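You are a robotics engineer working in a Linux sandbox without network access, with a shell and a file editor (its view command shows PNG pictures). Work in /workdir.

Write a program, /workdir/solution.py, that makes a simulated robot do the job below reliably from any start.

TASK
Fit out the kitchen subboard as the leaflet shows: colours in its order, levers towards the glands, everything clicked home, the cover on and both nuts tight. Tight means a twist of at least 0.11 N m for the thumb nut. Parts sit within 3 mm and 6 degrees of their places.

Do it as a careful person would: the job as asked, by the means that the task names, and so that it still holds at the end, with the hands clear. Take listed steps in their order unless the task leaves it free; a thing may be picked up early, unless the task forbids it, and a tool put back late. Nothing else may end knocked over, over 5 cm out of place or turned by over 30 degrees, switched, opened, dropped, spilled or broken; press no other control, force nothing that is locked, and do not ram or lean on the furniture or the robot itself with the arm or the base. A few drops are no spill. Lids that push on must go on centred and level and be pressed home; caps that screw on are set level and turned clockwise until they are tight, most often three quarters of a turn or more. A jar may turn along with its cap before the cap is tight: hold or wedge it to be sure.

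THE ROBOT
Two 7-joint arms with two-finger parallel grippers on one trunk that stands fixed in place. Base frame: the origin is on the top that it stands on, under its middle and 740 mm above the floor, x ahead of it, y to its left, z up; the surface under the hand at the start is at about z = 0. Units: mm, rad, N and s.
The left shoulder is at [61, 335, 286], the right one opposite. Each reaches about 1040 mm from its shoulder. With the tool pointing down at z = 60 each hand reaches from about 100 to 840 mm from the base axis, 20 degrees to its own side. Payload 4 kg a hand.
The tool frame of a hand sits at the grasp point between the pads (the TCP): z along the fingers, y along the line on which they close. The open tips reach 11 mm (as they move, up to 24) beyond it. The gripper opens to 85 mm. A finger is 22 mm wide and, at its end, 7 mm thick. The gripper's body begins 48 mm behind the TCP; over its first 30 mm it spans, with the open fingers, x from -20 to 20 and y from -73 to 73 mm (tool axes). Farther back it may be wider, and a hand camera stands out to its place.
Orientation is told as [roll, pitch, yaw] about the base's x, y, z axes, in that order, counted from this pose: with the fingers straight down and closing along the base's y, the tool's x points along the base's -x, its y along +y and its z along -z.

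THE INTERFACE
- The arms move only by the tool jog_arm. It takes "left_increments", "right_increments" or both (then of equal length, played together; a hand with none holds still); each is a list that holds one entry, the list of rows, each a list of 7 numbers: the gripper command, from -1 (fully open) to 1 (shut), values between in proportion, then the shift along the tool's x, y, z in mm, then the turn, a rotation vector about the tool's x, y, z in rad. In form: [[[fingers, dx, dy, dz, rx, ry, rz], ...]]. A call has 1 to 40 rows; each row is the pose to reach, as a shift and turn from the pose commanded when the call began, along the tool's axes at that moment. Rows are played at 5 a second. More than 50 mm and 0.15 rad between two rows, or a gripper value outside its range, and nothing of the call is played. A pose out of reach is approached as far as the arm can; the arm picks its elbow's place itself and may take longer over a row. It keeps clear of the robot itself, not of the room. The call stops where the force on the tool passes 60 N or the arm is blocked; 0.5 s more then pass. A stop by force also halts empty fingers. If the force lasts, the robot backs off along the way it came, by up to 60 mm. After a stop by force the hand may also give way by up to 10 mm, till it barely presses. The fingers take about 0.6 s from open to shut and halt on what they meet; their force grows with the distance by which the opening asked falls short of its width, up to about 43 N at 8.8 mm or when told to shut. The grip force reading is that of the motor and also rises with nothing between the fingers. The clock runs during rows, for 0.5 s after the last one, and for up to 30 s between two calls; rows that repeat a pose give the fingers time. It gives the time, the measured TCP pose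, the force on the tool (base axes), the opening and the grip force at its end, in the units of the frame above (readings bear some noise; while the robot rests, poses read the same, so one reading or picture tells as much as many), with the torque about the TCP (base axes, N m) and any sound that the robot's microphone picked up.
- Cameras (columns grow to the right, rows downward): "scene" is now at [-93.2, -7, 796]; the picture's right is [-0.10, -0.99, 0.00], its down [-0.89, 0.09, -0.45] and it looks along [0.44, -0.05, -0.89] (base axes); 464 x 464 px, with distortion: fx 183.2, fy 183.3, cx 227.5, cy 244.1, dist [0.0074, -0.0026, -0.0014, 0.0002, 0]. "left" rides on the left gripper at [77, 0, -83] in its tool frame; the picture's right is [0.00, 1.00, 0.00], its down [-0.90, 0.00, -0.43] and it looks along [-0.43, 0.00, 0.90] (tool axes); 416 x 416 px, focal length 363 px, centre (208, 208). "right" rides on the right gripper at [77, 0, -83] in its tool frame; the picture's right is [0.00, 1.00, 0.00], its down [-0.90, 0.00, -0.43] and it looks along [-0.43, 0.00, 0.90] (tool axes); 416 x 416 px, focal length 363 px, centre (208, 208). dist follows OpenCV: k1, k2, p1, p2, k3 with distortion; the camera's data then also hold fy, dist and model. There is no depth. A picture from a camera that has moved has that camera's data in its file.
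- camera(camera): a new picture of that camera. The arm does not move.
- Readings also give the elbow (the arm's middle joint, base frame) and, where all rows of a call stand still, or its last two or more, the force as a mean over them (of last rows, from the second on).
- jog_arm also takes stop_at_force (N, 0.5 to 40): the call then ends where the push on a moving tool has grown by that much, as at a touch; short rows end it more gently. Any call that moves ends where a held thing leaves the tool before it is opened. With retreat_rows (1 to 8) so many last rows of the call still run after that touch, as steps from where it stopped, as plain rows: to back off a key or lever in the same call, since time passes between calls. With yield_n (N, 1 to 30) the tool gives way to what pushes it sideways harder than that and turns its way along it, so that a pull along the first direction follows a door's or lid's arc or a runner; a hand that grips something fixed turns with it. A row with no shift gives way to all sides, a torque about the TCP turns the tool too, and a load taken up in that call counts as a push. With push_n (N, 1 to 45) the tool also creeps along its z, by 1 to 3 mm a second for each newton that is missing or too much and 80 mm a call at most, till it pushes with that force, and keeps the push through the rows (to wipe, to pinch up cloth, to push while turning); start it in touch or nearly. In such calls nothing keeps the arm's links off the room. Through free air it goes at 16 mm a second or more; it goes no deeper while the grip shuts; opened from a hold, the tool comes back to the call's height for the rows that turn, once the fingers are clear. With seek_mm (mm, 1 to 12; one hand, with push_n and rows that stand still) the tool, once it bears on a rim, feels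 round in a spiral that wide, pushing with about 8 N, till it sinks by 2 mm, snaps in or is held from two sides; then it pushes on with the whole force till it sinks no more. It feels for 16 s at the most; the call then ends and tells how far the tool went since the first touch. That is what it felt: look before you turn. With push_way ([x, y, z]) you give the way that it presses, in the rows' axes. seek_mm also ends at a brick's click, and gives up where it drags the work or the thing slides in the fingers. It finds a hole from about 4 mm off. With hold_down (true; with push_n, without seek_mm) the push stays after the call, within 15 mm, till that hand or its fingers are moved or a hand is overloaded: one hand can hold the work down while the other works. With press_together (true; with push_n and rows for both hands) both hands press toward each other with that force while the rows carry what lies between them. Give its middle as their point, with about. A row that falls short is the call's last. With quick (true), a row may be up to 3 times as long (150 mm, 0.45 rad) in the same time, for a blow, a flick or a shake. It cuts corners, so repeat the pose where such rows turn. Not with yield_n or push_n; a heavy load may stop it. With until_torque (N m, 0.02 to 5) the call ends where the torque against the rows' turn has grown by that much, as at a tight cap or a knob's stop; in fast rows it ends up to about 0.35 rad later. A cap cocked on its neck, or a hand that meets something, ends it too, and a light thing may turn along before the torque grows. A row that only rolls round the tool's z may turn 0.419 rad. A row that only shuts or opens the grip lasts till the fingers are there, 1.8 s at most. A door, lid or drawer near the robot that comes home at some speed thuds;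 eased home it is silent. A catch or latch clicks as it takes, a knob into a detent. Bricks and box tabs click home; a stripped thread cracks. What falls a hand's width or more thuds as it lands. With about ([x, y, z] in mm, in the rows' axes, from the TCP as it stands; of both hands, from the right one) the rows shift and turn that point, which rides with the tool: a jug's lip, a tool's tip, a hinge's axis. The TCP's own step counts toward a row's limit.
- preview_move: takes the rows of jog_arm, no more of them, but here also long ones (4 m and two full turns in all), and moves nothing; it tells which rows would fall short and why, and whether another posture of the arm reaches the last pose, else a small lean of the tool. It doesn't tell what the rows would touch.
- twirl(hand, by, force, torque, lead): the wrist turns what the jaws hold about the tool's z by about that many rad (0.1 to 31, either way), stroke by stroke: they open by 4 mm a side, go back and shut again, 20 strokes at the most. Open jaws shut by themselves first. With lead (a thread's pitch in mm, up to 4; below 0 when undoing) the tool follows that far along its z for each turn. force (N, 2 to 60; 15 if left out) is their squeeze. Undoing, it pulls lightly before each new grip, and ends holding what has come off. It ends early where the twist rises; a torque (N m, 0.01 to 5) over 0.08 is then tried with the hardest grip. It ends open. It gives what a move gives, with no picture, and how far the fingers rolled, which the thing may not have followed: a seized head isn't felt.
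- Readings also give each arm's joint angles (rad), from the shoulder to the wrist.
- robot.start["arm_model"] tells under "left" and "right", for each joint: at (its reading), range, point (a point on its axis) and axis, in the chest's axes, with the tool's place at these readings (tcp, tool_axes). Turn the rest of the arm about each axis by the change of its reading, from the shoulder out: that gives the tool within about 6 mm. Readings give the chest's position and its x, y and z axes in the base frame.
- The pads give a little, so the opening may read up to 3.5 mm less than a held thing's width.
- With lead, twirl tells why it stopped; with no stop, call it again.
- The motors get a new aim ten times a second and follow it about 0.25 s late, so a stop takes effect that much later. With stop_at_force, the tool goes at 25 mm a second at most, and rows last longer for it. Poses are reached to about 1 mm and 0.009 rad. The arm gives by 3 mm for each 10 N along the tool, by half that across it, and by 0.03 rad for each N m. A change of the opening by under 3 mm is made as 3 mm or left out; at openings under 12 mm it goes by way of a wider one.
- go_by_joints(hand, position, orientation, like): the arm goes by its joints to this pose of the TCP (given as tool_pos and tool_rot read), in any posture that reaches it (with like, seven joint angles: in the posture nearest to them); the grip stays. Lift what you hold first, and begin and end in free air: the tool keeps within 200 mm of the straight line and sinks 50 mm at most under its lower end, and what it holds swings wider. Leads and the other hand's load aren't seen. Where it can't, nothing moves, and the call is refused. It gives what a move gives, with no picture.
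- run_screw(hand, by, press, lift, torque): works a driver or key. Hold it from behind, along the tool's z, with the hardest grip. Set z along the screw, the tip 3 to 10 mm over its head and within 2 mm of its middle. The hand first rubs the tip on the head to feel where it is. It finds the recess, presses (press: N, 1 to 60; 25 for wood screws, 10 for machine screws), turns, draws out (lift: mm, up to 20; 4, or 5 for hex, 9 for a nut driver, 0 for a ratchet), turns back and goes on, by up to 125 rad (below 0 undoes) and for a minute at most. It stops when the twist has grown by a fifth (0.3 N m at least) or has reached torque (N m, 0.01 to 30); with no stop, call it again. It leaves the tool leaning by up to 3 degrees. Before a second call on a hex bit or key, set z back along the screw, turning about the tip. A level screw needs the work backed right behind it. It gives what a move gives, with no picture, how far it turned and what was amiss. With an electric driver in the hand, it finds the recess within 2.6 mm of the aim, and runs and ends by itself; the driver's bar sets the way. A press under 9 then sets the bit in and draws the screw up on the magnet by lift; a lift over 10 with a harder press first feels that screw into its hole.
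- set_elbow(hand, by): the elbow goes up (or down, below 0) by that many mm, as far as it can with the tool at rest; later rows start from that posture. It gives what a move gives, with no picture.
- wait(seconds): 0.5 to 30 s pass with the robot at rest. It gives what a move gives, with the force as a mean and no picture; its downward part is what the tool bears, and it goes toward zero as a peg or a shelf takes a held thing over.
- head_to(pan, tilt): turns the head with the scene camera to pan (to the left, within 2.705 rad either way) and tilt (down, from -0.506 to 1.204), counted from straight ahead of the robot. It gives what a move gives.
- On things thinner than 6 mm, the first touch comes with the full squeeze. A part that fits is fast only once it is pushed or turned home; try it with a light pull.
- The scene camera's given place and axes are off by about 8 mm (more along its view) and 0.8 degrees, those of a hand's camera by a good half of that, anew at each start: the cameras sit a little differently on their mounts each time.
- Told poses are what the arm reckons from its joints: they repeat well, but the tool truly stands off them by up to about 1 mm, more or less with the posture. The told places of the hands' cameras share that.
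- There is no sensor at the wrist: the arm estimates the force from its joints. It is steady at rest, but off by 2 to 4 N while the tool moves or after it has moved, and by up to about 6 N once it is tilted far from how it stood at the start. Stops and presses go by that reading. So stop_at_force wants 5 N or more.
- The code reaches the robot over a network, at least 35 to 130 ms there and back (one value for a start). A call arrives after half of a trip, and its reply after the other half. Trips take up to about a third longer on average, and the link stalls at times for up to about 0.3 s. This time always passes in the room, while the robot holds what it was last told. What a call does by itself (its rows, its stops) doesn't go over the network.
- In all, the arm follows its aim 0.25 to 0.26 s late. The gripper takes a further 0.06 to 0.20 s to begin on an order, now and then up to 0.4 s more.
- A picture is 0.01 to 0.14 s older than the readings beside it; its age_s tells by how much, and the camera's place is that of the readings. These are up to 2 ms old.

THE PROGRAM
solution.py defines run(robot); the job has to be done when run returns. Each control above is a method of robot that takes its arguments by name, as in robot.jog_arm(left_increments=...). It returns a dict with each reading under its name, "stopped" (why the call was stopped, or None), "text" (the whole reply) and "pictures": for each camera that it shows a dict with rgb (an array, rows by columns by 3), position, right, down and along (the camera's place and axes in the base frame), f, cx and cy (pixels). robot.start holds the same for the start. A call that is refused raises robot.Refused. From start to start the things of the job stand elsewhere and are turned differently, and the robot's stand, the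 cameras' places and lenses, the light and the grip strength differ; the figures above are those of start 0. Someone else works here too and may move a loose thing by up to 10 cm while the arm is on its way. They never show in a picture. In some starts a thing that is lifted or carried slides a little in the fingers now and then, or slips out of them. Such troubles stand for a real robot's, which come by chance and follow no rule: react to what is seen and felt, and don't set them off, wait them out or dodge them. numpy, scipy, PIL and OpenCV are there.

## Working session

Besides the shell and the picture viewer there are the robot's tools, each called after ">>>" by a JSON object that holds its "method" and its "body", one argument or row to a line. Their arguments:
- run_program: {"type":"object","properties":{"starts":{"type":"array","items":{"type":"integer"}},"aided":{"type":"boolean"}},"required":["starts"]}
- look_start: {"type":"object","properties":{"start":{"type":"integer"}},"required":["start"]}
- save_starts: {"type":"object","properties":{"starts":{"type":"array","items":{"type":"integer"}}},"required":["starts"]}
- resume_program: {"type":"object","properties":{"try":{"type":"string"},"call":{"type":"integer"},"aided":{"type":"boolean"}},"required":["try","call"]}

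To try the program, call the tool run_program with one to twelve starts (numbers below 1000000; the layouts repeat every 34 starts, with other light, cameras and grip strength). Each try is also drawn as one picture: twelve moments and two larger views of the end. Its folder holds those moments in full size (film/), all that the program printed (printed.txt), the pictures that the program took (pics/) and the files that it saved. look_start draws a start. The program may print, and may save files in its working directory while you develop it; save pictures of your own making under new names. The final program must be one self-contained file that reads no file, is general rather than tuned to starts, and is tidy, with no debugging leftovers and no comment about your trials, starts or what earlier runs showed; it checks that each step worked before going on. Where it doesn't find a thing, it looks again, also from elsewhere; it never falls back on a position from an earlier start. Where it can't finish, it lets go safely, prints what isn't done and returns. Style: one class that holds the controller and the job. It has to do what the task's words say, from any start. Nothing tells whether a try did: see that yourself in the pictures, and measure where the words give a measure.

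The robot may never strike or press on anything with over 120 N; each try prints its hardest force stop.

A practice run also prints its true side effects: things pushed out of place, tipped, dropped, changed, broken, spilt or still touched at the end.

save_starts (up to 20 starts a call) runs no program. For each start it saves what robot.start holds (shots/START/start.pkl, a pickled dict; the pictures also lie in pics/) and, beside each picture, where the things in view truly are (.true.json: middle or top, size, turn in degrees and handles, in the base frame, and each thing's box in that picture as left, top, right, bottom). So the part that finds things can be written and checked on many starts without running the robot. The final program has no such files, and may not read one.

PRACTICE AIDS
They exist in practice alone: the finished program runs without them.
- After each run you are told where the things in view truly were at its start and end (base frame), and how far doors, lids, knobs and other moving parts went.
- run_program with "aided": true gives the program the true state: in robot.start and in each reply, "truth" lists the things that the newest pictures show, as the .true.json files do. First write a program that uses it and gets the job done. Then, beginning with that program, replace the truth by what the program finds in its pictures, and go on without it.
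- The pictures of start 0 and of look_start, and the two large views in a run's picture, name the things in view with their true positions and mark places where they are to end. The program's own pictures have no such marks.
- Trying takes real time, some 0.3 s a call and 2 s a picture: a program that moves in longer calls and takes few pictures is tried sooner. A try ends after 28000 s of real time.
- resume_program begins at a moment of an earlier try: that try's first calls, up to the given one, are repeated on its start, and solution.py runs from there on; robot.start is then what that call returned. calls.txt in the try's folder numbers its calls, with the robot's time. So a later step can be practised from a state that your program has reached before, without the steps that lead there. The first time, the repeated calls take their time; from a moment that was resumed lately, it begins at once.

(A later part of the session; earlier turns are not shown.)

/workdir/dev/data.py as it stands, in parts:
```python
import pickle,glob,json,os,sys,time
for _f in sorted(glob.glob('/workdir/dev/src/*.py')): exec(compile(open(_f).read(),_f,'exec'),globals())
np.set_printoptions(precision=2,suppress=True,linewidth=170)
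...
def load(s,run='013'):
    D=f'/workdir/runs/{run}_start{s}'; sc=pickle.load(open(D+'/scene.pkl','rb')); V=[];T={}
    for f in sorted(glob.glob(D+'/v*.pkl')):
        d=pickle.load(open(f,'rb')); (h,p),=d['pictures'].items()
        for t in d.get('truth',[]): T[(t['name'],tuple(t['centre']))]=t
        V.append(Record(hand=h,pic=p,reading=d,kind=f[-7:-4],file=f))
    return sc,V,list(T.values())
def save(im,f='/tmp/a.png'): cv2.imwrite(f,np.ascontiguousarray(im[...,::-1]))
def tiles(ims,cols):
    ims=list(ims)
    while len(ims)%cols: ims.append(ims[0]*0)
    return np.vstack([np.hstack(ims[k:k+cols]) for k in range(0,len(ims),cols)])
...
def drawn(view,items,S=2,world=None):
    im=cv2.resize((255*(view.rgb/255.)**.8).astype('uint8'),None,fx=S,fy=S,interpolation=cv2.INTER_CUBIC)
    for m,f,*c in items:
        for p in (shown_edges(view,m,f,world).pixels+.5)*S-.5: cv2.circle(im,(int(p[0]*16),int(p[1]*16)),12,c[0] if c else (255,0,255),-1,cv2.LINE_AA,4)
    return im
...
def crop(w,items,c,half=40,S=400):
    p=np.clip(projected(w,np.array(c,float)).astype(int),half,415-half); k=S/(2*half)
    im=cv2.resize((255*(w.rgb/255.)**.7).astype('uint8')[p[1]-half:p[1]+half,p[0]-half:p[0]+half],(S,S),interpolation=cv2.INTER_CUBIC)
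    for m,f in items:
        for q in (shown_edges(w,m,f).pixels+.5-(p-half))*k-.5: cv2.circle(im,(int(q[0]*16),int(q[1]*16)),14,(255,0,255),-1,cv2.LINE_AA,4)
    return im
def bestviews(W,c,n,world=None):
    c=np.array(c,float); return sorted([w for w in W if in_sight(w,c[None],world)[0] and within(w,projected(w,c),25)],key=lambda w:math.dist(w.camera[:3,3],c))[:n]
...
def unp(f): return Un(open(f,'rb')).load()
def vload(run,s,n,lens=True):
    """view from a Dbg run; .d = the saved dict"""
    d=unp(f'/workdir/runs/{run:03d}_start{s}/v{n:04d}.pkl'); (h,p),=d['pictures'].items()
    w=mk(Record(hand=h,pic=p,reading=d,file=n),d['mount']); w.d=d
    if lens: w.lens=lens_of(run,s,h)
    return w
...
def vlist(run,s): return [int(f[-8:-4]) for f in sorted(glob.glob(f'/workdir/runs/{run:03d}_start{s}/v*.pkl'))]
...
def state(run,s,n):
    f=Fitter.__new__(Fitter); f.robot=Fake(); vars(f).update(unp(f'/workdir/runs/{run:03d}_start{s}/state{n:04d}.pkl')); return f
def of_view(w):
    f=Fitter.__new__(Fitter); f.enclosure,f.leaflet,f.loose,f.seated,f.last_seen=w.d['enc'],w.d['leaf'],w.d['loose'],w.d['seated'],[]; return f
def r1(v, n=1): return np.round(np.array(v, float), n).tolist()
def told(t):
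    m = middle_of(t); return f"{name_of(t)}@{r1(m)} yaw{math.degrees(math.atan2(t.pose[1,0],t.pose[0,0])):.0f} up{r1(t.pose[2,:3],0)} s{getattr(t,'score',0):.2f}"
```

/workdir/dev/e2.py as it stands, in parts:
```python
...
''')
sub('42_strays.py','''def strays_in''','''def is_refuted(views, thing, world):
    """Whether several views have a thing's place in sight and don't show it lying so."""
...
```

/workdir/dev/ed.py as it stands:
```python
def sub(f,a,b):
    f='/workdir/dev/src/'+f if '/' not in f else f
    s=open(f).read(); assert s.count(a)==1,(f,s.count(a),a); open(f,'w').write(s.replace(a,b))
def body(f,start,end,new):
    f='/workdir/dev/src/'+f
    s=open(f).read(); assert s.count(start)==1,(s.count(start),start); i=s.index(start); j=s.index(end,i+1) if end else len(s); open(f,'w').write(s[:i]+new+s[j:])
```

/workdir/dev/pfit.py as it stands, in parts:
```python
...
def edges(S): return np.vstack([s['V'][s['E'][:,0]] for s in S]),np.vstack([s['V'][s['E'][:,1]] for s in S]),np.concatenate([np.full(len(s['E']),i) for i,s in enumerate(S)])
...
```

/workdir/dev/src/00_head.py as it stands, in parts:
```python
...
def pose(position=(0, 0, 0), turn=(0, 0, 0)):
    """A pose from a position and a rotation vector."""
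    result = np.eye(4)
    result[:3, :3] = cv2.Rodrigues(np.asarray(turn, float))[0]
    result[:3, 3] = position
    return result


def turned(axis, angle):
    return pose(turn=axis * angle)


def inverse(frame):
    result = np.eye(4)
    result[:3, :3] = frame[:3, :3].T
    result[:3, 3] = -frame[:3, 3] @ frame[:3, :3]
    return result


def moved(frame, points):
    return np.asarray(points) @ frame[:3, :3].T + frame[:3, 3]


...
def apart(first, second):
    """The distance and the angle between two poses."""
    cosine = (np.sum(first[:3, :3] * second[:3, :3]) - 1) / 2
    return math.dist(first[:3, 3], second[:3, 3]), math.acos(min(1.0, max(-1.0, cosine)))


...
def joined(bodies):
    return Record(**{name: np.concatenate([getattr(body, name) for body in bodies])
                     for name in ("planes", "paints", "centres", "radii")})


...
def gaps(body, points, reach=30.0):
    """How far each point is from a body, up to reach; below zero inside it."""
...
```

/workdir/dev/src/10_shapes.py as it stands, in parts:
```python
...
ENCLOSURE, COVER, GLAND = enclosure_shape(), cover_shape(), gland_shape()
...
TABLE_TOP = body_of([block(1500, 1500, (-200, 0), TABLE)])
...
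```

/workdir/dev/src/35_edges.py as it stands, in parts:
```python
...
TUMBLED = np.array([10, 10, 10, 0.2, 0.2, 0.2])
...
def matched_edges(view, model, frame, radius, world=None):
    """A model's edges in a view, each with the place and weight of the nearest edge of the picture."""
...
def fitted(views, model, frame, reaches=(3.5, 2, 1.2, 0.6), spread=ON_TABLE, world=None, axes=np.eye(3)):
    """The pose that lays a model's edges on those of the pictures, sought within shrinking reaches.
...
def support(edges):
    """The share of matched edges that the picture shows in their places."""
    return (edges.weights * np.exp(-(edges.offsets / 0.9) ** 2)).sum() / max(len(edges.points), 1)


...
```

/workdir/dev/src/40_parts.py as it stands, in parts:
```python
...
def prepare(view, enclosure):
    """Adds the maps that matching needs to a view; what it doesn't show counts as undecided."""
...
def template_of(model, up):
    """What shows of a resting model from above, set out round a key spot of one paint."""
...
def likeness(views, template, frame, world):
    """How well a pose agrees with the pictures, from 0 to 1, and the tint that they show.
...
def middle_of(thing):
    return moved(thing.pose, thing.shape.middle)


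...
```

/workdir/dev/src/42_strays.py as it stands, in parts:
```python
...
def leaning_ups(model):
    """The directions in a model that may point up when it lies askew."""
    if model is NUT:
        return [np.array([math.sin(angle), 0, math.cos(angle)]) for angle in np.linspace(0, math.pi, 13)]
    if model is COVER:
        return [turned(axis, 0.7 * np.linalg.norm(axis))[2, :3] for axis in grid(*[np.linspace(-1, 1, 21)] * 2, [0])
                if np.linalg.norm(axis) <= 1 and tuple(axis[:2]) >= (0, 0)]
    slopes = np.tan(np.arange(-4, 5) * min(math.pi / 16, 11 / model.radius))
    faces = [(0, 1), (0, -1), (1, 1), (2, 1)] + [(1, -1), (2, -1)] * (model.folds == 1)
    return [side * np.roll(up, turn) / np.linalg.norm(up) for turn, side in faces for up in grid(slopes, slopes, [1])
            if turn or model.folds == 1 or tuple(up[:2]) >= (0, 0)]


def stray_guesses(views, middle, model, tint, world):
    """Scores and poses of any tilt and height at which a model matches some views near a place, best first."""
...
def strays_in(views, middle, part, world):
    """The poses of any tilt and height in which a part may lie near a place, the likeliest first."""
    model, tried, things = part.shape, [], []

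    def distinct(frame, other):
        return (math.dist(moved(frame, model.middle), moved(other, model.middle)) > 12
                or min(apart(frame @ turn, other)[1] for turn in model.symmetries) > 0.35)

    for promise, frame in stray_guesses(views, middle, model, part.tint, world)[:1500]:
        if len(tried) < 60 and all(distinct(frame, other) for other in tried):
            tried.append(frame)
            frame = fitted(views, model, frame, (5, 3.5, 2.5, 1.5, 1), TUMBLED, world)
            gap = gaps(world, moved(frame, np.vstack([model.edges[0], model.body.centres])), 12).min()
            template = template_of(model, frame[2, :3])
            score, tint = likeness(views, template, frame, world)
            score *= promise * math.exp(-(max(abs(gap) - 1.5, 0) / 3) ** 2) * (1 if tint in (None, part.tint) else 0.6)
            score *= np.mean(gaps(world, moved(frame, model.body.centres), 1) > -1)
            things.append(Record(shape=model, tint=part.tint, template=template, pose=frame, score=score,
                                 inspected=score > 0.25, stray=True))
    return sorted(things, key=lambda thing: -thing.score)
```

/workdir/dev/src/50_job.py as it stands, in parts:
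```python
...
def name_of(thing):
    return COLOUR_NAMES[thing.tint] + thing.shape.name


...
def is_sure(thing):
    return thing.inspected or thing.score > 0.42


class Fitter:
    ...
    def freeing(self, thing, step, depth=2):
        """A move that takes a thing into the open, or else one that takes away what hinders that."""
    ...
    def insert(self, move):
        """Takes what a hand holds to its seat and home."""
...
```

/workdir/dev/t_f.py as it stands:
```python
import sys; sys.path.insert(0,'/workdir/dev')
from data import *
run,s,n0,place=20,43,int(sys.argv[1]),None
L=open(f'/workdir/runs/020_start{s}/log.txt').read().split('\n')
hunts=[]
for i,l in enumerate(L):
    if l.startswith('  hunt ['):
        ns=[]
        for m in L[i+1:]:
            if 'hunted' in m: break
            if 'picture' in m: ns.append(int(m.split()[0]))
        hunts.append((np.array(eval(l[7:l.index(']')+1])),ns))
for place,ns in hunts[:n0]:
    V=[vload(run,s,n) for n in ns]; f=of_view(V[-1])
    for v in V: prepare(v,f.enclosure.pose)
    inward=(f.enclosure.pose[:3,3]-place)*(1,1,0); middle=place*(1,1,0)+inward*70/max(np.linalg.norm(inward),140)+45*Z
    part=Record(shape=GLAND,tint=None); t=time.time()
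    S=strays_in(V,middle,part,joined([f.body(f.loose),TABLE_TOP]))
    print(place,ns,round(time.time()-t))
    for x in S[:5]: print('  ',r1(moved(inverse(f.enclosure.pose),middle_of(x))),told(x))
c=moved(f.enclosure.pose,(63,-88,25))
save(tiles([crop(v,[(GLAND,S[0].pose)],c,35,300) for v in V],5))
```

```bash
cd /workdir; export OMP_NUM_THREADS=1; cat > /tmp/e.py <<'E'
from ed import *
sub('42_strays.py',"turned(axis, 0.7 * np.linalg.norm(axis))[2, :3]","turned(axis, 0.7)[2, :3]")
E
PYTHONPATH=/workdir/dev python /tmp/e.py
cat > dev/t_g.py <<'E'
import sys; sys.path.insert(0,'/workdir/dev')
from data import *
run,s=20,39
L=open(f'/workdir/runs/020_start{s}/log.txt').read().split('\n')
hunts=[]
for i,l in enumerate(L):
    if l.startswith('  hunt [') and i>1117:
        ns=[]
        for m in L[i+1:]:
            if 'hunted' in m: break
            if 'picture' in m: ns.append(int(m.split()[0]))
        hunts.append((np.array(eval(l[7:l.index(']')+1])),ns))
ims=[]
for place,ns in hunts[:2]:
    V=[vload(run,s,n) for n in ns]; f=of_view(V[-1])
    for v in V: prepare(v,f.enclosure.pose)
    inward=(f.enclosure.pose[:3,3]-place)*(1,1,0); middle=place*(1,1,0)+inward*70/max(np.linalg.norm(inward),140)+45*Z
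    part=Record(shape=COVER,tint=None); t=time.time()
    S=strays_in(V,middle,part,joined([f.body([]),TABLE_TOP]))
    print(place,ns,round(time.time()-t),len(leaning_ups(COVER)))
    for x in S[:3]: print('  ',r1(moved(inverse(f.enclosure.pose),middle_of(x))),told(x),x.pose[2,:3])
    ims+=[cv2.resize(drawn(v,[(COVER,S[0].pose)],1),(330,330)) for v in V]
save(tiles(ims,5))
E
python dev/t_g.py
```

```text
[ 274. -193.  198.] [731, 733, 735, 741, 746] 57 159
   [148.7, -95.2, 53.0] cover@[231.4, -248.5, 52.9] yaw-53 up[0.0, 0.0, 1.0] s0.06 [0.   0.35 0.94]
   [130.2, -96.7, 67.6] cover@[229.9, -230.0, 67.5] yaw-55 up[-0.0, 0.0, 1.0] s0.05 [-0.09  0.38  0.92]
   [90.4, -12.3, 79.7] cover@[314.4, -190.3, 79.4] yaw-57 up[-0.0, 0.0, 1.0] s0.04 [-0.12  0.3   0.95]
[ 307. -169.  180.] [764, 766, 768, 770, 772] 59 159
   [148.8, -94.9, 52.9] cover@[231.6, -248.6, 52.8] yaw-53 up[-0.0, 0.0, 1.0] s0.04 [-0.    0.35  0.94]
   [146.2, -90.4, 73.8] cover@[236.2, -246.0, 73.6] yaw-49 up[0.0, 0.0, 1.0] s0.03 [0.14 0.28 0.95]
   [86.8, -10.1, 77.6] cover@[316.6, -186.7, 77.3] yaw-54 up[-0.0, 0.0, 1.0] s0.03 [-0.09  0.27  0.96]
```

View /tmp/a.png

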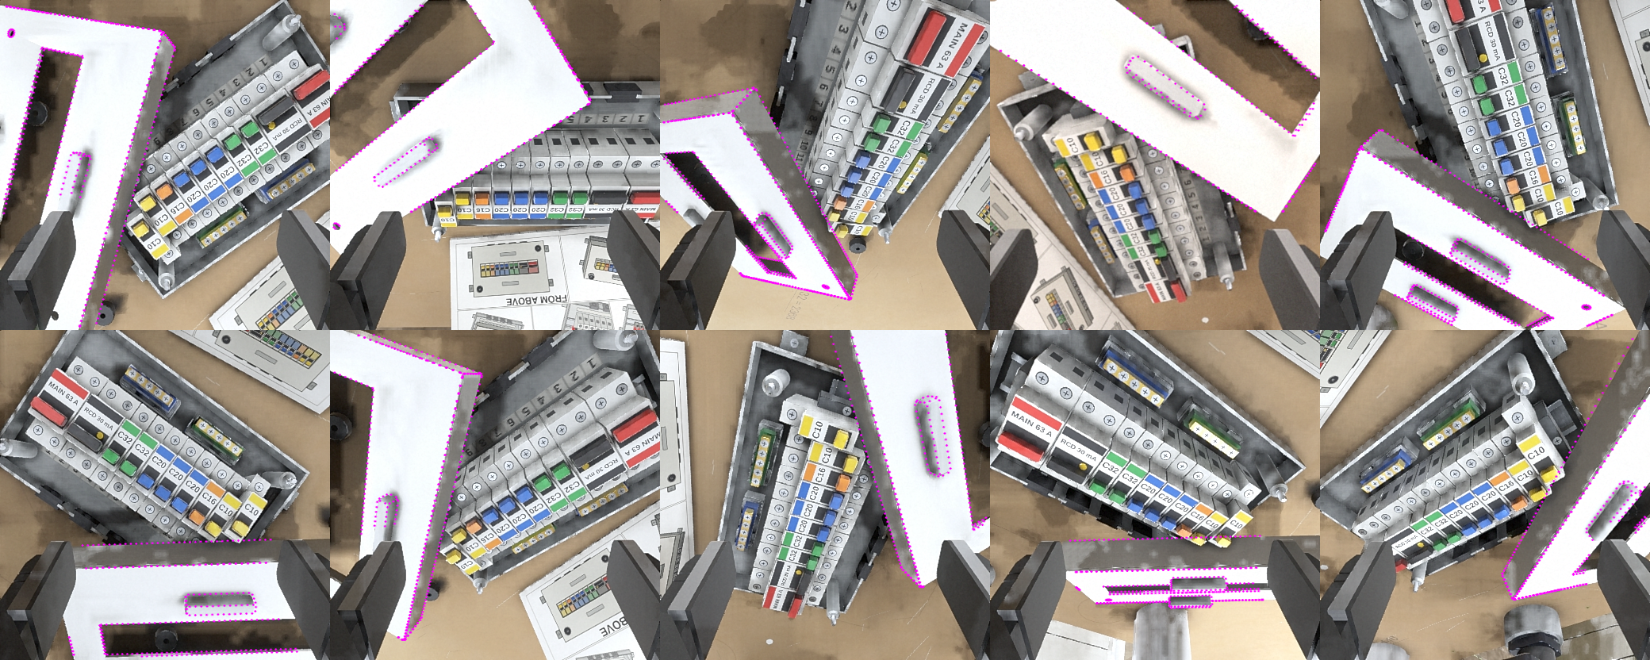

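```bash
cd /workdir; export OMP_NUM_THREADS=1; cat >> dev/t_g.py <<'E'
E
cat > /tmp/t.py <<'E'
src=open('/workdir/dev/t_g.py').read().split('ims=[]')[0]; exec(src)
for place,ns in hunts[:2]:
    V=[vload(run,s,n) for n in ns]; f=of_view(V[-1])
    for v in V: prepare(v,f.enclosure.pose)
    inward=(f.enclosure.pose[:3,3]-place)*(1,1,0); middle=place*(1,1,0)+inward*70/max(np.linalg.norm(inward),140)+45*Z
    world=joined([f.body([]),TABLE_TOP]); model=COVER
    G=stray_guesses(V,middle,COVER,None,world); tried=[]; out=[]
    for promise,frame in G[:1500]:
        if len(tried)<25 and all(math.dist(moved(frame, model.middle), moved(o, model.middle)) > 12 for o in tried):
            tried.append(frame); f0=frame
            frame = fitted(V, model, frame, (5, 3.5, 2.5, 1.5, 1), TUMBLED, world)
            gap = gaps(world, moved(frame, np.vstack([model.edges[0], model.body.centres])), 12).min()
            t=template_of(model, frame[2, :3])
            out.append((likeness(V,t,frame,world)[0],promise,gap,r1(moved(frame,model.middle)),r1(apart(f0,frame),2),[round(support(matched_edges(v,model,frame,2,world)),2) for v in V],len(tried)))
    for o in sorted(out)[::-1][:4]: print(r1(o[:3],2),*o[3:])
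    print()
E
python /tmp/t.py; sed -n '/^def support/,/^def /p' dev/src/35_edges.py; sed -n '/^def prepare/,/^def /p' dev/src/*.py
```

```text
[0.49, 0.6, -5.33] [231.4, -248.5, 52.9] [4.07, 0.04] [np.float64(0.78), np.float64(0.65), np.float64(0.76), np.float64(0.46), np.float64(0.71)] 1
[0.16, 0.5, -6.19] [234.4, -246.2, 56.9] [5.69, 0.07] [np.float64(0.21), np.float64(0.21), np.float64(0.35), np.float64(0.16), np.float64(0.24)] 15
[0.09, 0.51, -3.2] [241.3, -230.2, 78.7] [3.13, 0.03] [np.float64(0.1), np.float64(0.09), np.float64(0.2), np.float64(0.07), np.float64(0.27)] 5
[0.08, 0.5, -0.45] [314.4, -190.3, 79.4] [1.72, 0.03] [np.float64(0.15), np.float64(0.14), np.float64(0.18), np.float64(0.11), np.float64(0.29)] 14

[0.37, 0.5, -5.26] [231.6, -248.6, 52.8] [2.9, 0.04] [np.float64(0.64), np.float64(0.82), np.float64(0.68), np.float64(0.6), np.float64(0.54)] 1
[0.1, 0.45, -4.36] [241.5, -237.4, 66.0] [0.97, 0.03] [np.float64(0.18), np.float64(0.1), np.float64(0.1), np.float64(0.23), np.float64(0.28)] 22
[0.06, 0.45, 0.22] [316.6, -186.7, 77.3] [2.79, 0.05] [np.float64(0.17), np.float64(0.22), np.float64(0.28), np.float64(0.12), np.float64(0.12)] 24
[0.06, 0.46, -1.85] [263.0, -120.0, 83.9] [0.54, 0.01] [np.float64(0.16), np.float64(0.22), np.float64(0.2), np.float64(0.13), np.float64(0.11)] 12

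def support(edges):
    """The share of matched edges that the picture shows in their places."""
    return (edges.weights * np.exp(-(edges.offsets / 0.9) ** 2)).sum() / max(len(edges.points), 1)


def best_nearby(views, model, frame, shifts, turns, axes=np.eye(3), world=None):
def prepare(view, enclosure):
    """Adds the maps that matching needs to a view; what it doesn't show counts as undecided."""
    hidden = view.robot < view.camera[2, 3] - 80
    hidden[[0, -1]] = hidden[:, [0, -1]] = True
    view.tones = tones_of(view, enclosure)
    view.chances = {paint: np.where(hidden, 0.5, chance) for paint, chance in paint_chances(view.tones).items()}
    view.hidden = hidden


def resting(model, up):
```

```bash
cd /workdir; export OMP_NUM_THREADS=1; cat > /tmp/t.py <<'E'
src=open('/workdir/dev/t_g.py').read().split('ims=[]')[0]; exec(src)
place,ns=hunts[0]
V=[vload(run,s,n) for n in ns]; f=of_view(V[-1])
for v in V: prepare(v,f.enclosure.pose)
inward=(f.enclosure.pose[:3,3]-place)*(1,1,0); middle=place*(1,1,0)+inward*70/max(np.linalg.norm(inward),140)+45*Z
world=joined([f.body([]),TABLE_TOP]); model=COVER
G=stray_guesses(V,middle,COVER,None,world)
frame = fitted(V, model, G[0][1], (5, 3.5, 2.5, 1.5, 1), TUMBLED, world)
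P=np.vstack([model.edges[0], model.body.centres]); g=gaps(world,moved(frame,P),12)
for k in np.argsort(g)[:8]: print(round(g[k],1),r1(P[k]),r1(moved(inverse(f.enclosure.pose)@frame,P[k])))
print([name_of(p) for p in f.seated]); print([(name_of(p),r1(moved(inverse(f.enclosure.pose),middle_of(p)))) for p in f.seated[-3:]])
pickle.dump(frame,open('/tmp/cover.pk','wb'))
E
python /tmp/t.py
```

```text
-5.3 [12.5, 90.0, 0.0] [102.4, -14.3, 63.2]
-4.9 [7.5, 90.0, 0.0] [98.5, -17.4, 63.2]
-3.6 [12.5, 87.0, 0.0] [104.1, -16.6, 62.1]
-2.7 [7.5, 87.0, 0.0] [100.2, -19.6, 62.1]
-1.9 [2.5, 90.0, 0.0] [94.5, -20.4, 63.2]
-1.4 [17.5, 90.0, 0.0] [106.4, -11.3, 63.2]
-0.6 [-138.5, -90.0, 0.0] [85.2, -239.8, -0.6]
-0.6 [-137.5, -90.0, 0.0] [86.0, -239.2, -0.6]
['blue bar', 'green bar', 'gland', 'gland', 'gland', 'gland', 'red module', 'black module', 'green breaker', 'green breaker', 'blue breaker', 'blue breaker', 'blue breaker', 'orange breaker', 'yellow breaker', 'yellow breaker', 'end bracket']
[('yellow breaker', [81.0, 0.0, 44.5]), ('yellow breaker', [99.0, 0.0, 44.5]), ('end bracket', [113.2, 0.0, 23.5])]
```

```bash
cd /workdir; export OMP_NUM_THREADS=1; cat > /tmp/e.py <<'E'
from ed import *
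sub('42_strays.py','''            score *= promise * math.exp(-(max(abs(gap) - 1.5, 0) / 3) ** 2) * (1 if tint in (None, part.tint) else 0.6)
            score *= np.mean(gaps(world, moved(frame, model.body.centres), 1) > -1)
''','''            score *= promise * (1 if tint in (None, part.tint) else 0.6)
            score *= math.exp(-(max(abs(gap) - 1.2 - model.radius / 60, 0) / 3) ** 2)
            score *= np.mean(gaps(world, moved(frame, model.body.centres), 1) > -1)
''')
E
PYTHONPATH=/workdir/dev python /tmp/e.py; sed -i 's/for place,ns in hunts\[:n0\]:/for place,ns in hunts[n0:n0+3]:/; s/f.body(f.loose)/f.body([t for t in f.loose if is_sure(t)])/' dev/t_f.py; cat >> dev/t_f.py <<'E'
g=state(20,43,417); g.spots_tried=[]; g.catches=0; g.loose=[t for t in g.loose if is_sure(t)]+[S[0]]
m=g.freeing(S[0],g.steps[0])
if m: print(m.arm.hand,told(m.thing),m.width,m.rough,m.cost,m.take.opening,m.take.tool)
E
python dev/t_f.py 3
```

```text
[ 239. -321.   20.] [390, 392, 394, 396, 398] 16
   [62.8, -82.7, 18.8] gland@[244.3, -363.2, 19.0] yaw-14 up[-0.0, 0.0, -1.0] s0.36
   [62.9, -83.0, 18.0] gland@[244.0, -363.3, 18.3] yaw166 up[0.0, 0.0, 1.0] s0.32
   [62.9, -82.9, 18.1] gland@[244.0, -363.3, 18.4] yaw165 up[0.0, 0.0, 1.0] s0.30
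   [61.5, -81.4, 18.0] gland@[245.6, -361.9, 18.3] yaw-9 up[-0.0, -0.0, -1.0] s0.21
   [63.0, -85.5, 15.7] gland@[241.5, -363.3, 16.0] yaw2 up[1.0, 0.0, -0.0] s0.18
[ 250. -424.   26.] [425, 427, 429, 431, 433] 15
   [62.7, -82.6, 19.1] gland@[244.4, -363.1, 19.4] yaw-14 up[-0.0, 0.0, -1.0] s0.29
   [62.1, -82.8, 17.9] gland@[244.2, -362.5, 18.2] yaw160 up[0.0, 0.0, 1.0] s0.24
   [61.7, -82.1, 17.7] gland@[244.9, -362.0, 18.0] yaw-21 up[-0.0, 0.0, -1.0] s0.23
   [62.8, -79.8, 15.2] gland@[247.2, -363.1, 15.5] yaw7 up[1.0, -0.0, 0.0] s0.22
   [61.3, -81.5, 20.4] gland@[245.5, -361.7, 20.7] yaw157 up[0.0, -0.0, -1.0] s0.22
[ 253. -433.   20.] [461, 463, 465, 467, 469] 15
   [62.4, -83.0, 17.7] gland@[244.0, -362.8, 17.9] yaw-20 up[-0.0, 0.0, -1.0] s0.25
   [64.2, -79.7, 14.7] gland@[247.2, -364.5, 14.9] yaw65 up[1.0, 0.0, -0.0] s0.21
   [59.3, -82.6, 16.4] gland@[244.4, -359.6, 16.7] yaw164 up[0.0, 1.0, 1.0] s0.20
   [64.4, -80.1, 12.7] gland@[246.9, -364.8, 13.0] yaw6 up[1.0, -0.0, 0.0] s0.20
   [56.2, -80.9, 13.0] gland@[246.1, -356.5, 13.2] yaw170 up[0.0, 1.0, -1.0] s0.17
right gland@[244.0, -362.8, 17.9] yaw-20 up[-0.0, 0.0, -1.0] s0.25 28 False 69.129237295241 44 [[  -0.43   -0.88   -0.19  246.94]
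 [  -0.84    0.32    0.43 -377.6 ]
 [  -0.32    0.34   -0.88   39.32]
 [   0.      0.      0.      1.  ]]
```

View /tmp/a.png

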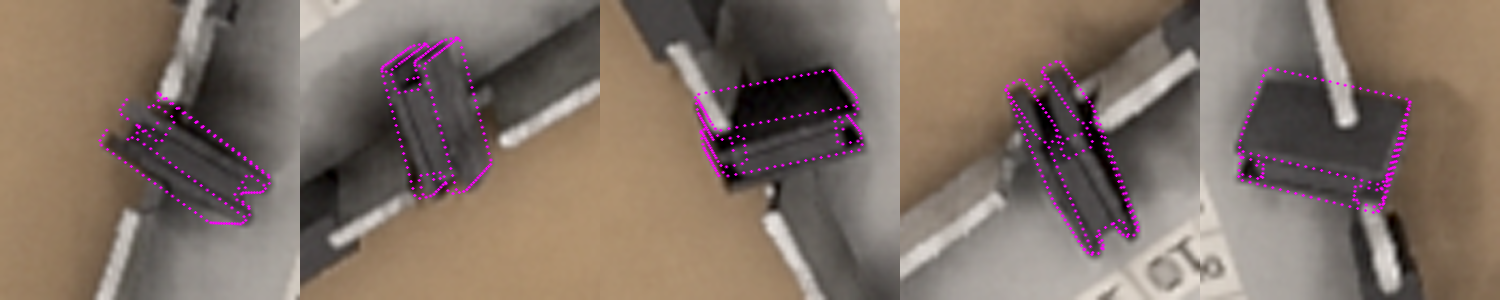

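```bash
cd /workdir; for f in runs/01[6-9]_start*/log.txt runs/020_start*/log.txt; do awk -v f=$f '/^ATTEMPT/{c=$3} /^ PICK/{p=$0; g=($0~/gland/); n=0} g&&/truth-est/{n++; last=$0; if (n==2 && p!~/up\[-?0.0, -?0.0, 1.0\]/ || $0~/tilt 1[0-9][0-9]/) print f, c, substr(p,6,100), substr($0,index($0,"tilt"))}' $f; done | cut -c6-190 | head -40; grep -c "gland slipped" runs/02[23]_start*/log.txt | tr '\n' ' '
```

```text
019_start42/log.txt 333  right gland@[504.6, -62.2, 14.0] yaw-122 up[1.0, -0.0, -0.0] s0.54 w11 tilt 60>30 cost 34 open 27 S tilt 0 est 0.3
020_start37/log.txt 216  left gland@[388.5, -219.8, 5.5] yaw151 up[0.0, 1.0, 0.0] s0.65 w28 tilt 37>52 cost 56 open 44 to [5 tilt 0 est 0.4
020_start38/log.txt 354  right gland@[309.6, 126.4, 10.0] yaw144 up[0.0, -0.0, 1.0] s0.55 w11 tilt 7>7 cost 7 open 27 SEAT tilt 179 est 0.2
020_start38/log.txt 371  left gland@[164.7, -73.0, 5.5] yaw-103 up[-0.0, 1.0, -0.0] s0.60 w28 tilt 0>0 cost 44 open 44 to [4 tilt 90 est 89.6
020_start38/log.txt 388  right gland@[417.5, 169.9, 5.6] yaw-90 up[-0.0, 1.0, 0.0] s1.00 w28 tilt 45>45 cost 49 open 44 to [ tilt 0 est 0.2
020_start50/log.txt 248  left gland@[179.6, -93.4, 5.5] yaw-78 up[-0.0, 1.0, -0.0] s0.49 w28 tilt 30>60 cost 62 open 44 to [ tilt 0 est 0.2
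020_start53/log.txt 384  right gland@[586.7, -320.7, 10.0] yaw1 up[-0.0, 0.0, 1.0] s0.39 w11 tilt 0>0 cost 5 open 27 SEAT tilt 180 est 0.0
020_start53/log.txt 384  right gland@[586.7, -320.7, 10.0] yaw1 up[-0.0, 0.0, 1.0] s0.39 w11 tilt 0>0 cost 5 open 27 SEAT tilt 180 est 0.2
020_start53/log.txt 384  right gland@[586.7, -320.7, 10.0] yaw1 up[-0.0, 0.0, 1.0] s0.39 w11 tilt 0>0 cost 5 open 27 SEAT tilt 180 est 0.1
runs/022_start68/log.txt:1 runs/022_start69/log.txt:0 runs/022_start71/log.txt:0 runs/022_start72/log.txt:0 runs/022_start73/log.txt:0 runs/022_start77/log.txt:0 runs/022_start84/log.txt:0 runs/022_start87/log.txt:0 runs/023_start104/log.txt:2 runs/023_start108/log.txt:0 runs/023_start109/log.txt:0 runs/023_start110/log.txt:0 runs/023_start112/log.txt:0 runs/023_start113/log.txt:0 runs/023_start114/log.txt:0 runs/023_start115/log.txt:0 
```

```bash
cd /workdir; for s in 53 38; do echo == $s; awk '/^ATTEMPT/{g=($0~/gland/)} g' runs/020_start$s/log.txt | grep "ATTEMPT\|PICK\|DROP\|TROUBLE\|FOUND\|again\|truth-est" | awk '/truth-est/{if (t++) next} !/truth-est/{t=0} {print}' | sed -e 's/\.0\b//g' -e 's/, /,/g' | cut -c1-150 | tail -42; done; sed -n '/^def chamfered/,/^def /p' dev/src/00_head.py
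```

```text
== 53
ATTEMPT call 331 step 2 gland t856 cpu 188
 PICK right gland@[184.1,115.4,10] yaw110 up[-0,0,1] s0.79 w11 tilt 0>0 cost 7 open 27 SEAT
    again gland@[184.2,115.5,10] yaw109 up[-0,0,1] s0.79 shift [0.1,0.1,0]
    truth-est (tool) [-0.8,-0.3,-0] tilt 0 est 0
DROP 345 gland
TROUBLE the gland slipped out
FOUND 8 views ['gland@[267.9,64.4,8.8] yaw107 up[0,1,-0] s0.44 STRAY'] missing []
ATTEMPT call 364 step 2 gland t937 cpu 226
 PICK right gland@[267.9,64.4,8.8] yaw107 up[0,1,-0] s0.44 w28 tilt 33>60 cost 63 open 44 to [586,-321,2]
FOUND 3 views ['gland@[586.7,-320.7,10] yaw1 up[-0,0,1] s0.39'] missing []
ATTEMPT call 384 step 2 gland t1016 cpu 233
 PICK right gland@[586.7,-320.7,10] yaw1 up[-0,0,1] s0.39 w11 tilt 0>0 cost 5 open 27 SEAT
    again gland@[587.1,-321.3,10] yaw-2 up[-0,0,1] s0.48 shift [0.4,-0.6,-0]
    truth-est (tool) [-0.3,-0.5,0.3] tilt 180 est 0
ATTEMPT call 406 step 3 gland t1058 cpu 236
 PICK right gland@[198.6,41.1,9.7] yaw86 up[-0,0,1] s0.76 w11 tilt 3>3 cost 5 open 27 SEAT
    again gland@[199.2,41.1,9.7] yaw86 up[-0,0,1] s0.76 shift [0.5,-0,-0]
    truth-est (tool) [-0.2,-0.3,-0.4] tilt 0 est 0.3
ATTEMPT call 425 step 4 gland t1091 cpu 239
 PICK right gland@[295.1,-88,9.8] yaw150 up[-0,0,1] s0.75 w11 tilt 3>3 cost 6 open 27 SEAT
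    again gland@[296.1,-88.6,9.8] yaw150 up[-0,0,1] s0.75 shift [0.9,-0.6,-0]
    truth-est (tool) [-0.1,-0.5,-0.1] tilt 0 est 0.5
ATTEMPT call 445 step 5 gland t1132 cpu 242
 PICK left gland@[223.5,-182.4,9.7] yaw122 up[-0,0,1] s0.75 w11 tilt 3>3 cost 7 open 27 SEAT
    again gland@[223.4,-181.4,9.7] yaw120 up[-0,0,1] s0.75 shift [-0.1,1,0]
    truth-est (tool) [1.2,0,-0.2] tilt 0 est 0.2
== 38
TROUBLE the gland couldn't be taken as planned
ATTEMPT call 339 step 5 gland t902 cpu 184
 PICK right blue breaker@[317.4,155.3,38] yaw-80 up[0,0,1] s0.64 w18 tilt 0>0 cost 109 open 34 to [496,-430,2]
    again blue breaker@[316.7,154.6,38] yaw-80 up[0,0,1] s0.64 shift [-0.7,-0.7,-0]
ATTEMPT call 354 step 5 gland t957 cpu 199
 PICK right gland@[309.6,126.4,10] yaw144 up[0,-0,1] s0.55 w11 tilt 7>7 cost 7 open 27 SEAT
    again gland@[309.1,126.6,10] yaw146 up[0,-0,1] s0.55 shift [-0.5,0.2,-0]
    truth-est (tool) [-1,-0.4,0.4] tilt 179 est 0.2
DROP 366 gland
TROUBLE the gland slipped out
FOUND 1 views ['gland@[164.7,-73,5.5] yaw-103 up[-0,1,-0] s0.60'] missing []
ATTEMPT call 371 step 5 gland t986 cpu 202
 PICK left gland@[164.7,-73,5.5] yaw-103 up[-0,1,-0] s0.60 w28 tilt 0>0 cost 44 open 44 to [427,170,8]
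    again gland@[165.2,-72.9,5.5] yaw-103 up[-0,1,-0] s0.60 shift [0.6,0.1,-0]
    truth-est (tool) [-0.9,-0.2,-0.4] tilt 90 est 89.9
ATTEMPT call 388 step 5 gland t1034 cpu 210
 PICK right gland@[417.5,169.9,5.6] yaw-90 up[-0,1,0] s1.00 w28 tilt 45>45 cost 49 open 44 to [417,-150,2]
    again gland@[416.9,169.6,5.6] yaw-90 up[0,1,0] s1.00 shift [-0.6,-0.3,-0]
    truth-est (tool) [-0,-0.2,-0.7] tilt 90 est 90
ATTEMPT call 407 step 5 gland t1083 cpu 214
 PICK left gland@[416.9,-150.1,9.9] yaw180 up[0,0,1] s1.00 w11 tilt 0>0 cost 7 open 27 SEAT
    again gland@[416.9,-150.1,9.9] yaw-180 up[0,0,1] s1.00 shift [0,0,-0]
    truth-est (tool) [-0.7,-0.7,0.1] tilt 0 est 0.2
ATTEMPT call 956 step 16 gland t2419 cpu 422
 PICK left gland@[324.6,5.4,57] yaw-103 up[1,-0,-1] s0.13 w20 tilt 37>3 cost 34 open 36 to [418,220,16]
TROUBLE the fingers missed the gland
FOUND 16 views ['gland@[280.1,-170.6,45.9] yaw8 up[1,0,-1] s0.20 STRAY'] missing []
ATTEMPT call 1009 step 16 gland t2575 cpu 479
 PICK right gland@[280.1,-170.6,45.9] yaw8 up[1,0,-1] s0.20 w20 tilt 63>23 cost 70 open 31 to [468,210,8]
TROUBLE the fingers missed the gland
FOUND 18 views ['gland@[254,-178.2,32.6] yaw160 up[1,-0,-1] s0.20 STRAY'] missing []
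ATTEMPT call 1054 step 16 gland t2736 cpu 539
 PICK left gland@[254,-178.2,32.6] yaw160 up[1,-0,-1] s0.20 w20 tilt 48>15 cost 47 open 27.5 to [428,210,16]
TROUBLE the fingers missed the gland
FOUND 8 views ['gland@[188.5,11.4,18.7] yaw87 up[0,0,1] s0.29 STRAY'] missing []
ATTEMPT call 1082 step 16 gland t2818 cpu 576
 PICK left gland@[188.5,11.4,18.7] yaw87 up[0,0,1] s0.29 w11 tilt 8>0 cost 19 open 18.5 to [458,210,2]
FOUND 1 views ['gland@[458.6,208.8,10] yaw151 up[0,0,1] s0.53'] missing []
ATTEMPT call 1096 step 16 gland t2881 cpu 580
 PICK left gland@[458.6,208.8,10] yaw151 up[0,0,1] s0.53 w11 tilt 3>3 cost 6 open 27 SEAT
    again gland@[458.6,208.3,10] yaw151 up[0,0,1] s0.57 shift [-0,-0.5,-0]
    truth-est (tool) [-1.3,0,0.2] tilt 0 est 0.1
def chamfered(solid, insets):
    """A box that tapers from its underside down to z = 0, by some insets in x and y."""
    ring = solid.corners[:4]
    foot = (ring - np.sign(ring - ring.mean(0)) * (*insets, 0)) * (1, 1, 0)
    normals = np.cross(np.roll(foot, -1, 0) - foot, ring - foot)
    normals *= -np.sign(normals[:, 2:]) / np.linalg.norm(normals, axis=1)[:, None]
    edges = np.stack([np.vstack([foot, foot]), np.vstack([np.roll(foot, -1, 0), ring])], 1)
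    return Record(planes=np.vstack([(0, 0, -1, 0), solid.planes[1:], np.c_[normals, (normals * foot).sum(1)]]),
                  corners=np.vstack([foot, solid.corners]), edges=np.vstack([edges, solid.edges]), paint=solid.paint)


def column(x, y, radius, z, paint):
```

```bash
cd /workdir; export OMP_NUM_THREADS=1; grep -n "DROP.*gland\|FOUND.*gland" runs/020_start38/log.txt | head -5 | cut -c1-200; cat > /tmp/t.py <<'E'
import sys; sys.path.insert(0,'/workdir/dev')
from data import *
import collections
seen=collections.defaultdict(list)
for run in (16,17,18,19,20):
  for D in sorted(glob.glob(f'/workdir/runs/{run:03d}_start*')):
    s=int(D.split('start')[1])
    for n in vlist(run,s):
        try: d=unp(f'{D}/v{n:04d}.pkl')
        except Exception as e: continue
        for t in d.get('truth') or []:
            if t['name']=='cable gland' and t['tilt']>20 and t['centre'][2]<16:
                seen[(run,s,tuple(np.round(np.array(t['centre'])/4)),round(t['tilt']/10))].append((n,t))
for k,v in seen.items(): print(k[:2],[n for n,_ in v][:9],v[0][1]['centre'],v[0][1]['tilt'],{a:b for a,b in v[0][1].items() if a not in ('name','centre','tilt','box','boxes')})
pickle.dump(dict(seen),open('/tmp/glands.pk','wb'))
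E
python /tmp/t.py | cut -c1-230
```

```text
445:FOUND 1 views ['gland@[230.4, 128.5, 14.0] yaw127 up[1.0, -0.0, -0.0] s0.45'] missing []
513:FOUND 1 views ['gland@[308.2, 125.1, 10.0] yaw149 up[0.0, -0.0, 1.0] s0.50', 'end bracket@[188.7, 9.4, 17.0] yaw-1 up[-0.0, -0.0, 1.0] s0.34'] missing []
558:DROP 366 gland
566:FOUND 1 views ['gland@[164.7, -73.0, 5.5] yaw-103 up[-0.0, 1.0, -0.0] s0.60'] missing []
1471:FOUND 17 views ['gland@[324.6, 5.4, 57.0] yaw-103 up[1.0, -0.0, -1.0] s0.13 STRAY'] missing []
(17, 0) [94, 96, 98, 100, 102, 119, 121, 123, 125] [282.0, -137.0, 10.0] 90 {'size': [28.0, 11.0, 20.0], 'yaw': 105.0, 'foot_top_z': [4.0, 15.0]}
(19, 42) [246, 304, 315, 319, 322, 324, 333, 336, 340] [504.0, -62.0, 14.0] 90 {'size': [28.0, 11.0, 20.0], 'yaw': 125.0, 'foot_top_z': [0.0, 28.0]}
(20, 37) [188, 190, 192, 194, 196, 198, 200, 202] [284.0, 62.0, 10.0] 90 {'size': [28.0, 11.0, 20.0], 'yaw': -124.0, 'foot_top_z': [4.0, 15.0]}
(20, 37) [216, 218, 224] [388.0, -220.0, 6.0] 90 {'size': [28.0, 11.0, 20.0], 'yaw': 150.0, 'foot_top_z': [0.0, 11.0]}
(20, 38) [296, 302, 304, 308, 311, 313, 321, 327, 331] [230.0, 128.0, 14.0] 90 {'size': [28.0, 11.0, 20.0], 'yaw': -179.0, 'foot_top_z': [0.0, 28.0]}
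(20, 38) [362] [309.0, 126.0, 10.0] 179 {'size': [28.0, 11.0, 20.0], 'yaw': -33.0, 'foot_top_z': [0.0, 20.0]}
(20, 38) [371, 377, 381] [165.0, -73.0, 6.0] 90 {'size': [28.0, 11.0, 20.0], 'yaw': -103.0, 'foot_top_z': [0.0, 11.0]}
(20, 38) [395, 399] [416.0, 170.0, 6.0] 90 {'size': [28.0, 11.0, 20.0], 'yaw': -90.0, 'foot_top_z': [0.0, 11.0]}
(20, 50) [248, 250, 254] [180.0, -94.0, 6.0] 90 {'size': [28.0, 11.0, 20.0], 'yaw': 101.0, 'foot_top_z': [0.0, 11.0]}
(20, 53) [350, 352, 354, 356, 358, 360, 362, 364] [268.0, 64.0, 10.0] 90 {'size': [28.0, 11.0, 20.0], 'yaw': 107.0, 'foot_top_z': [4.0, 15.0]}
(20, 53) [390] [587.0, -321.0, 10.0] 180 {'size': [28.0, 11.0, 20.0], 'yaw': 177.0, 'foot_top_z': [0.0, 20.0]}
```

```bash
cd /workdir; export OMP_NUM_THREADS=1; cat > /tmp/t.py <<'E'
import sys; sys.path.insert(0,'/workdir/dev')
from data import *
G=pickle.load(open('/tmp/glands.pk','rb')); ims=[]
def near(run,s,ns,c,k=3):
    V=[vload(run,s,n,False) for n in ns]; return bestviews(V,c,k)
for (run,s,_,_),v in G.items():
    c=v[0][1]['centre']; ns=[n for n,_ in v]
    if v[0][1]['tilt']>170: ns=[n for n in vlist(run,s) if ns[0]-22<n<=ns[0]]
    for w in near(run,s,ns,c,3):
        im=crop(w,[],c,int(22*363/math.dist(w.camera[:3,3],c)),200); im=np.clip(im*1.5,0,255).astype('uint8')
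        cv2.putText(im,f'{s}/{w.file} t{v[0][1]["tilt"]}',(2,14),0,.5,(255,255,0),1); ims.append(im)
save(tiles(ims,8))
E
python /tmp/t.py
```

```text
(no output)
```

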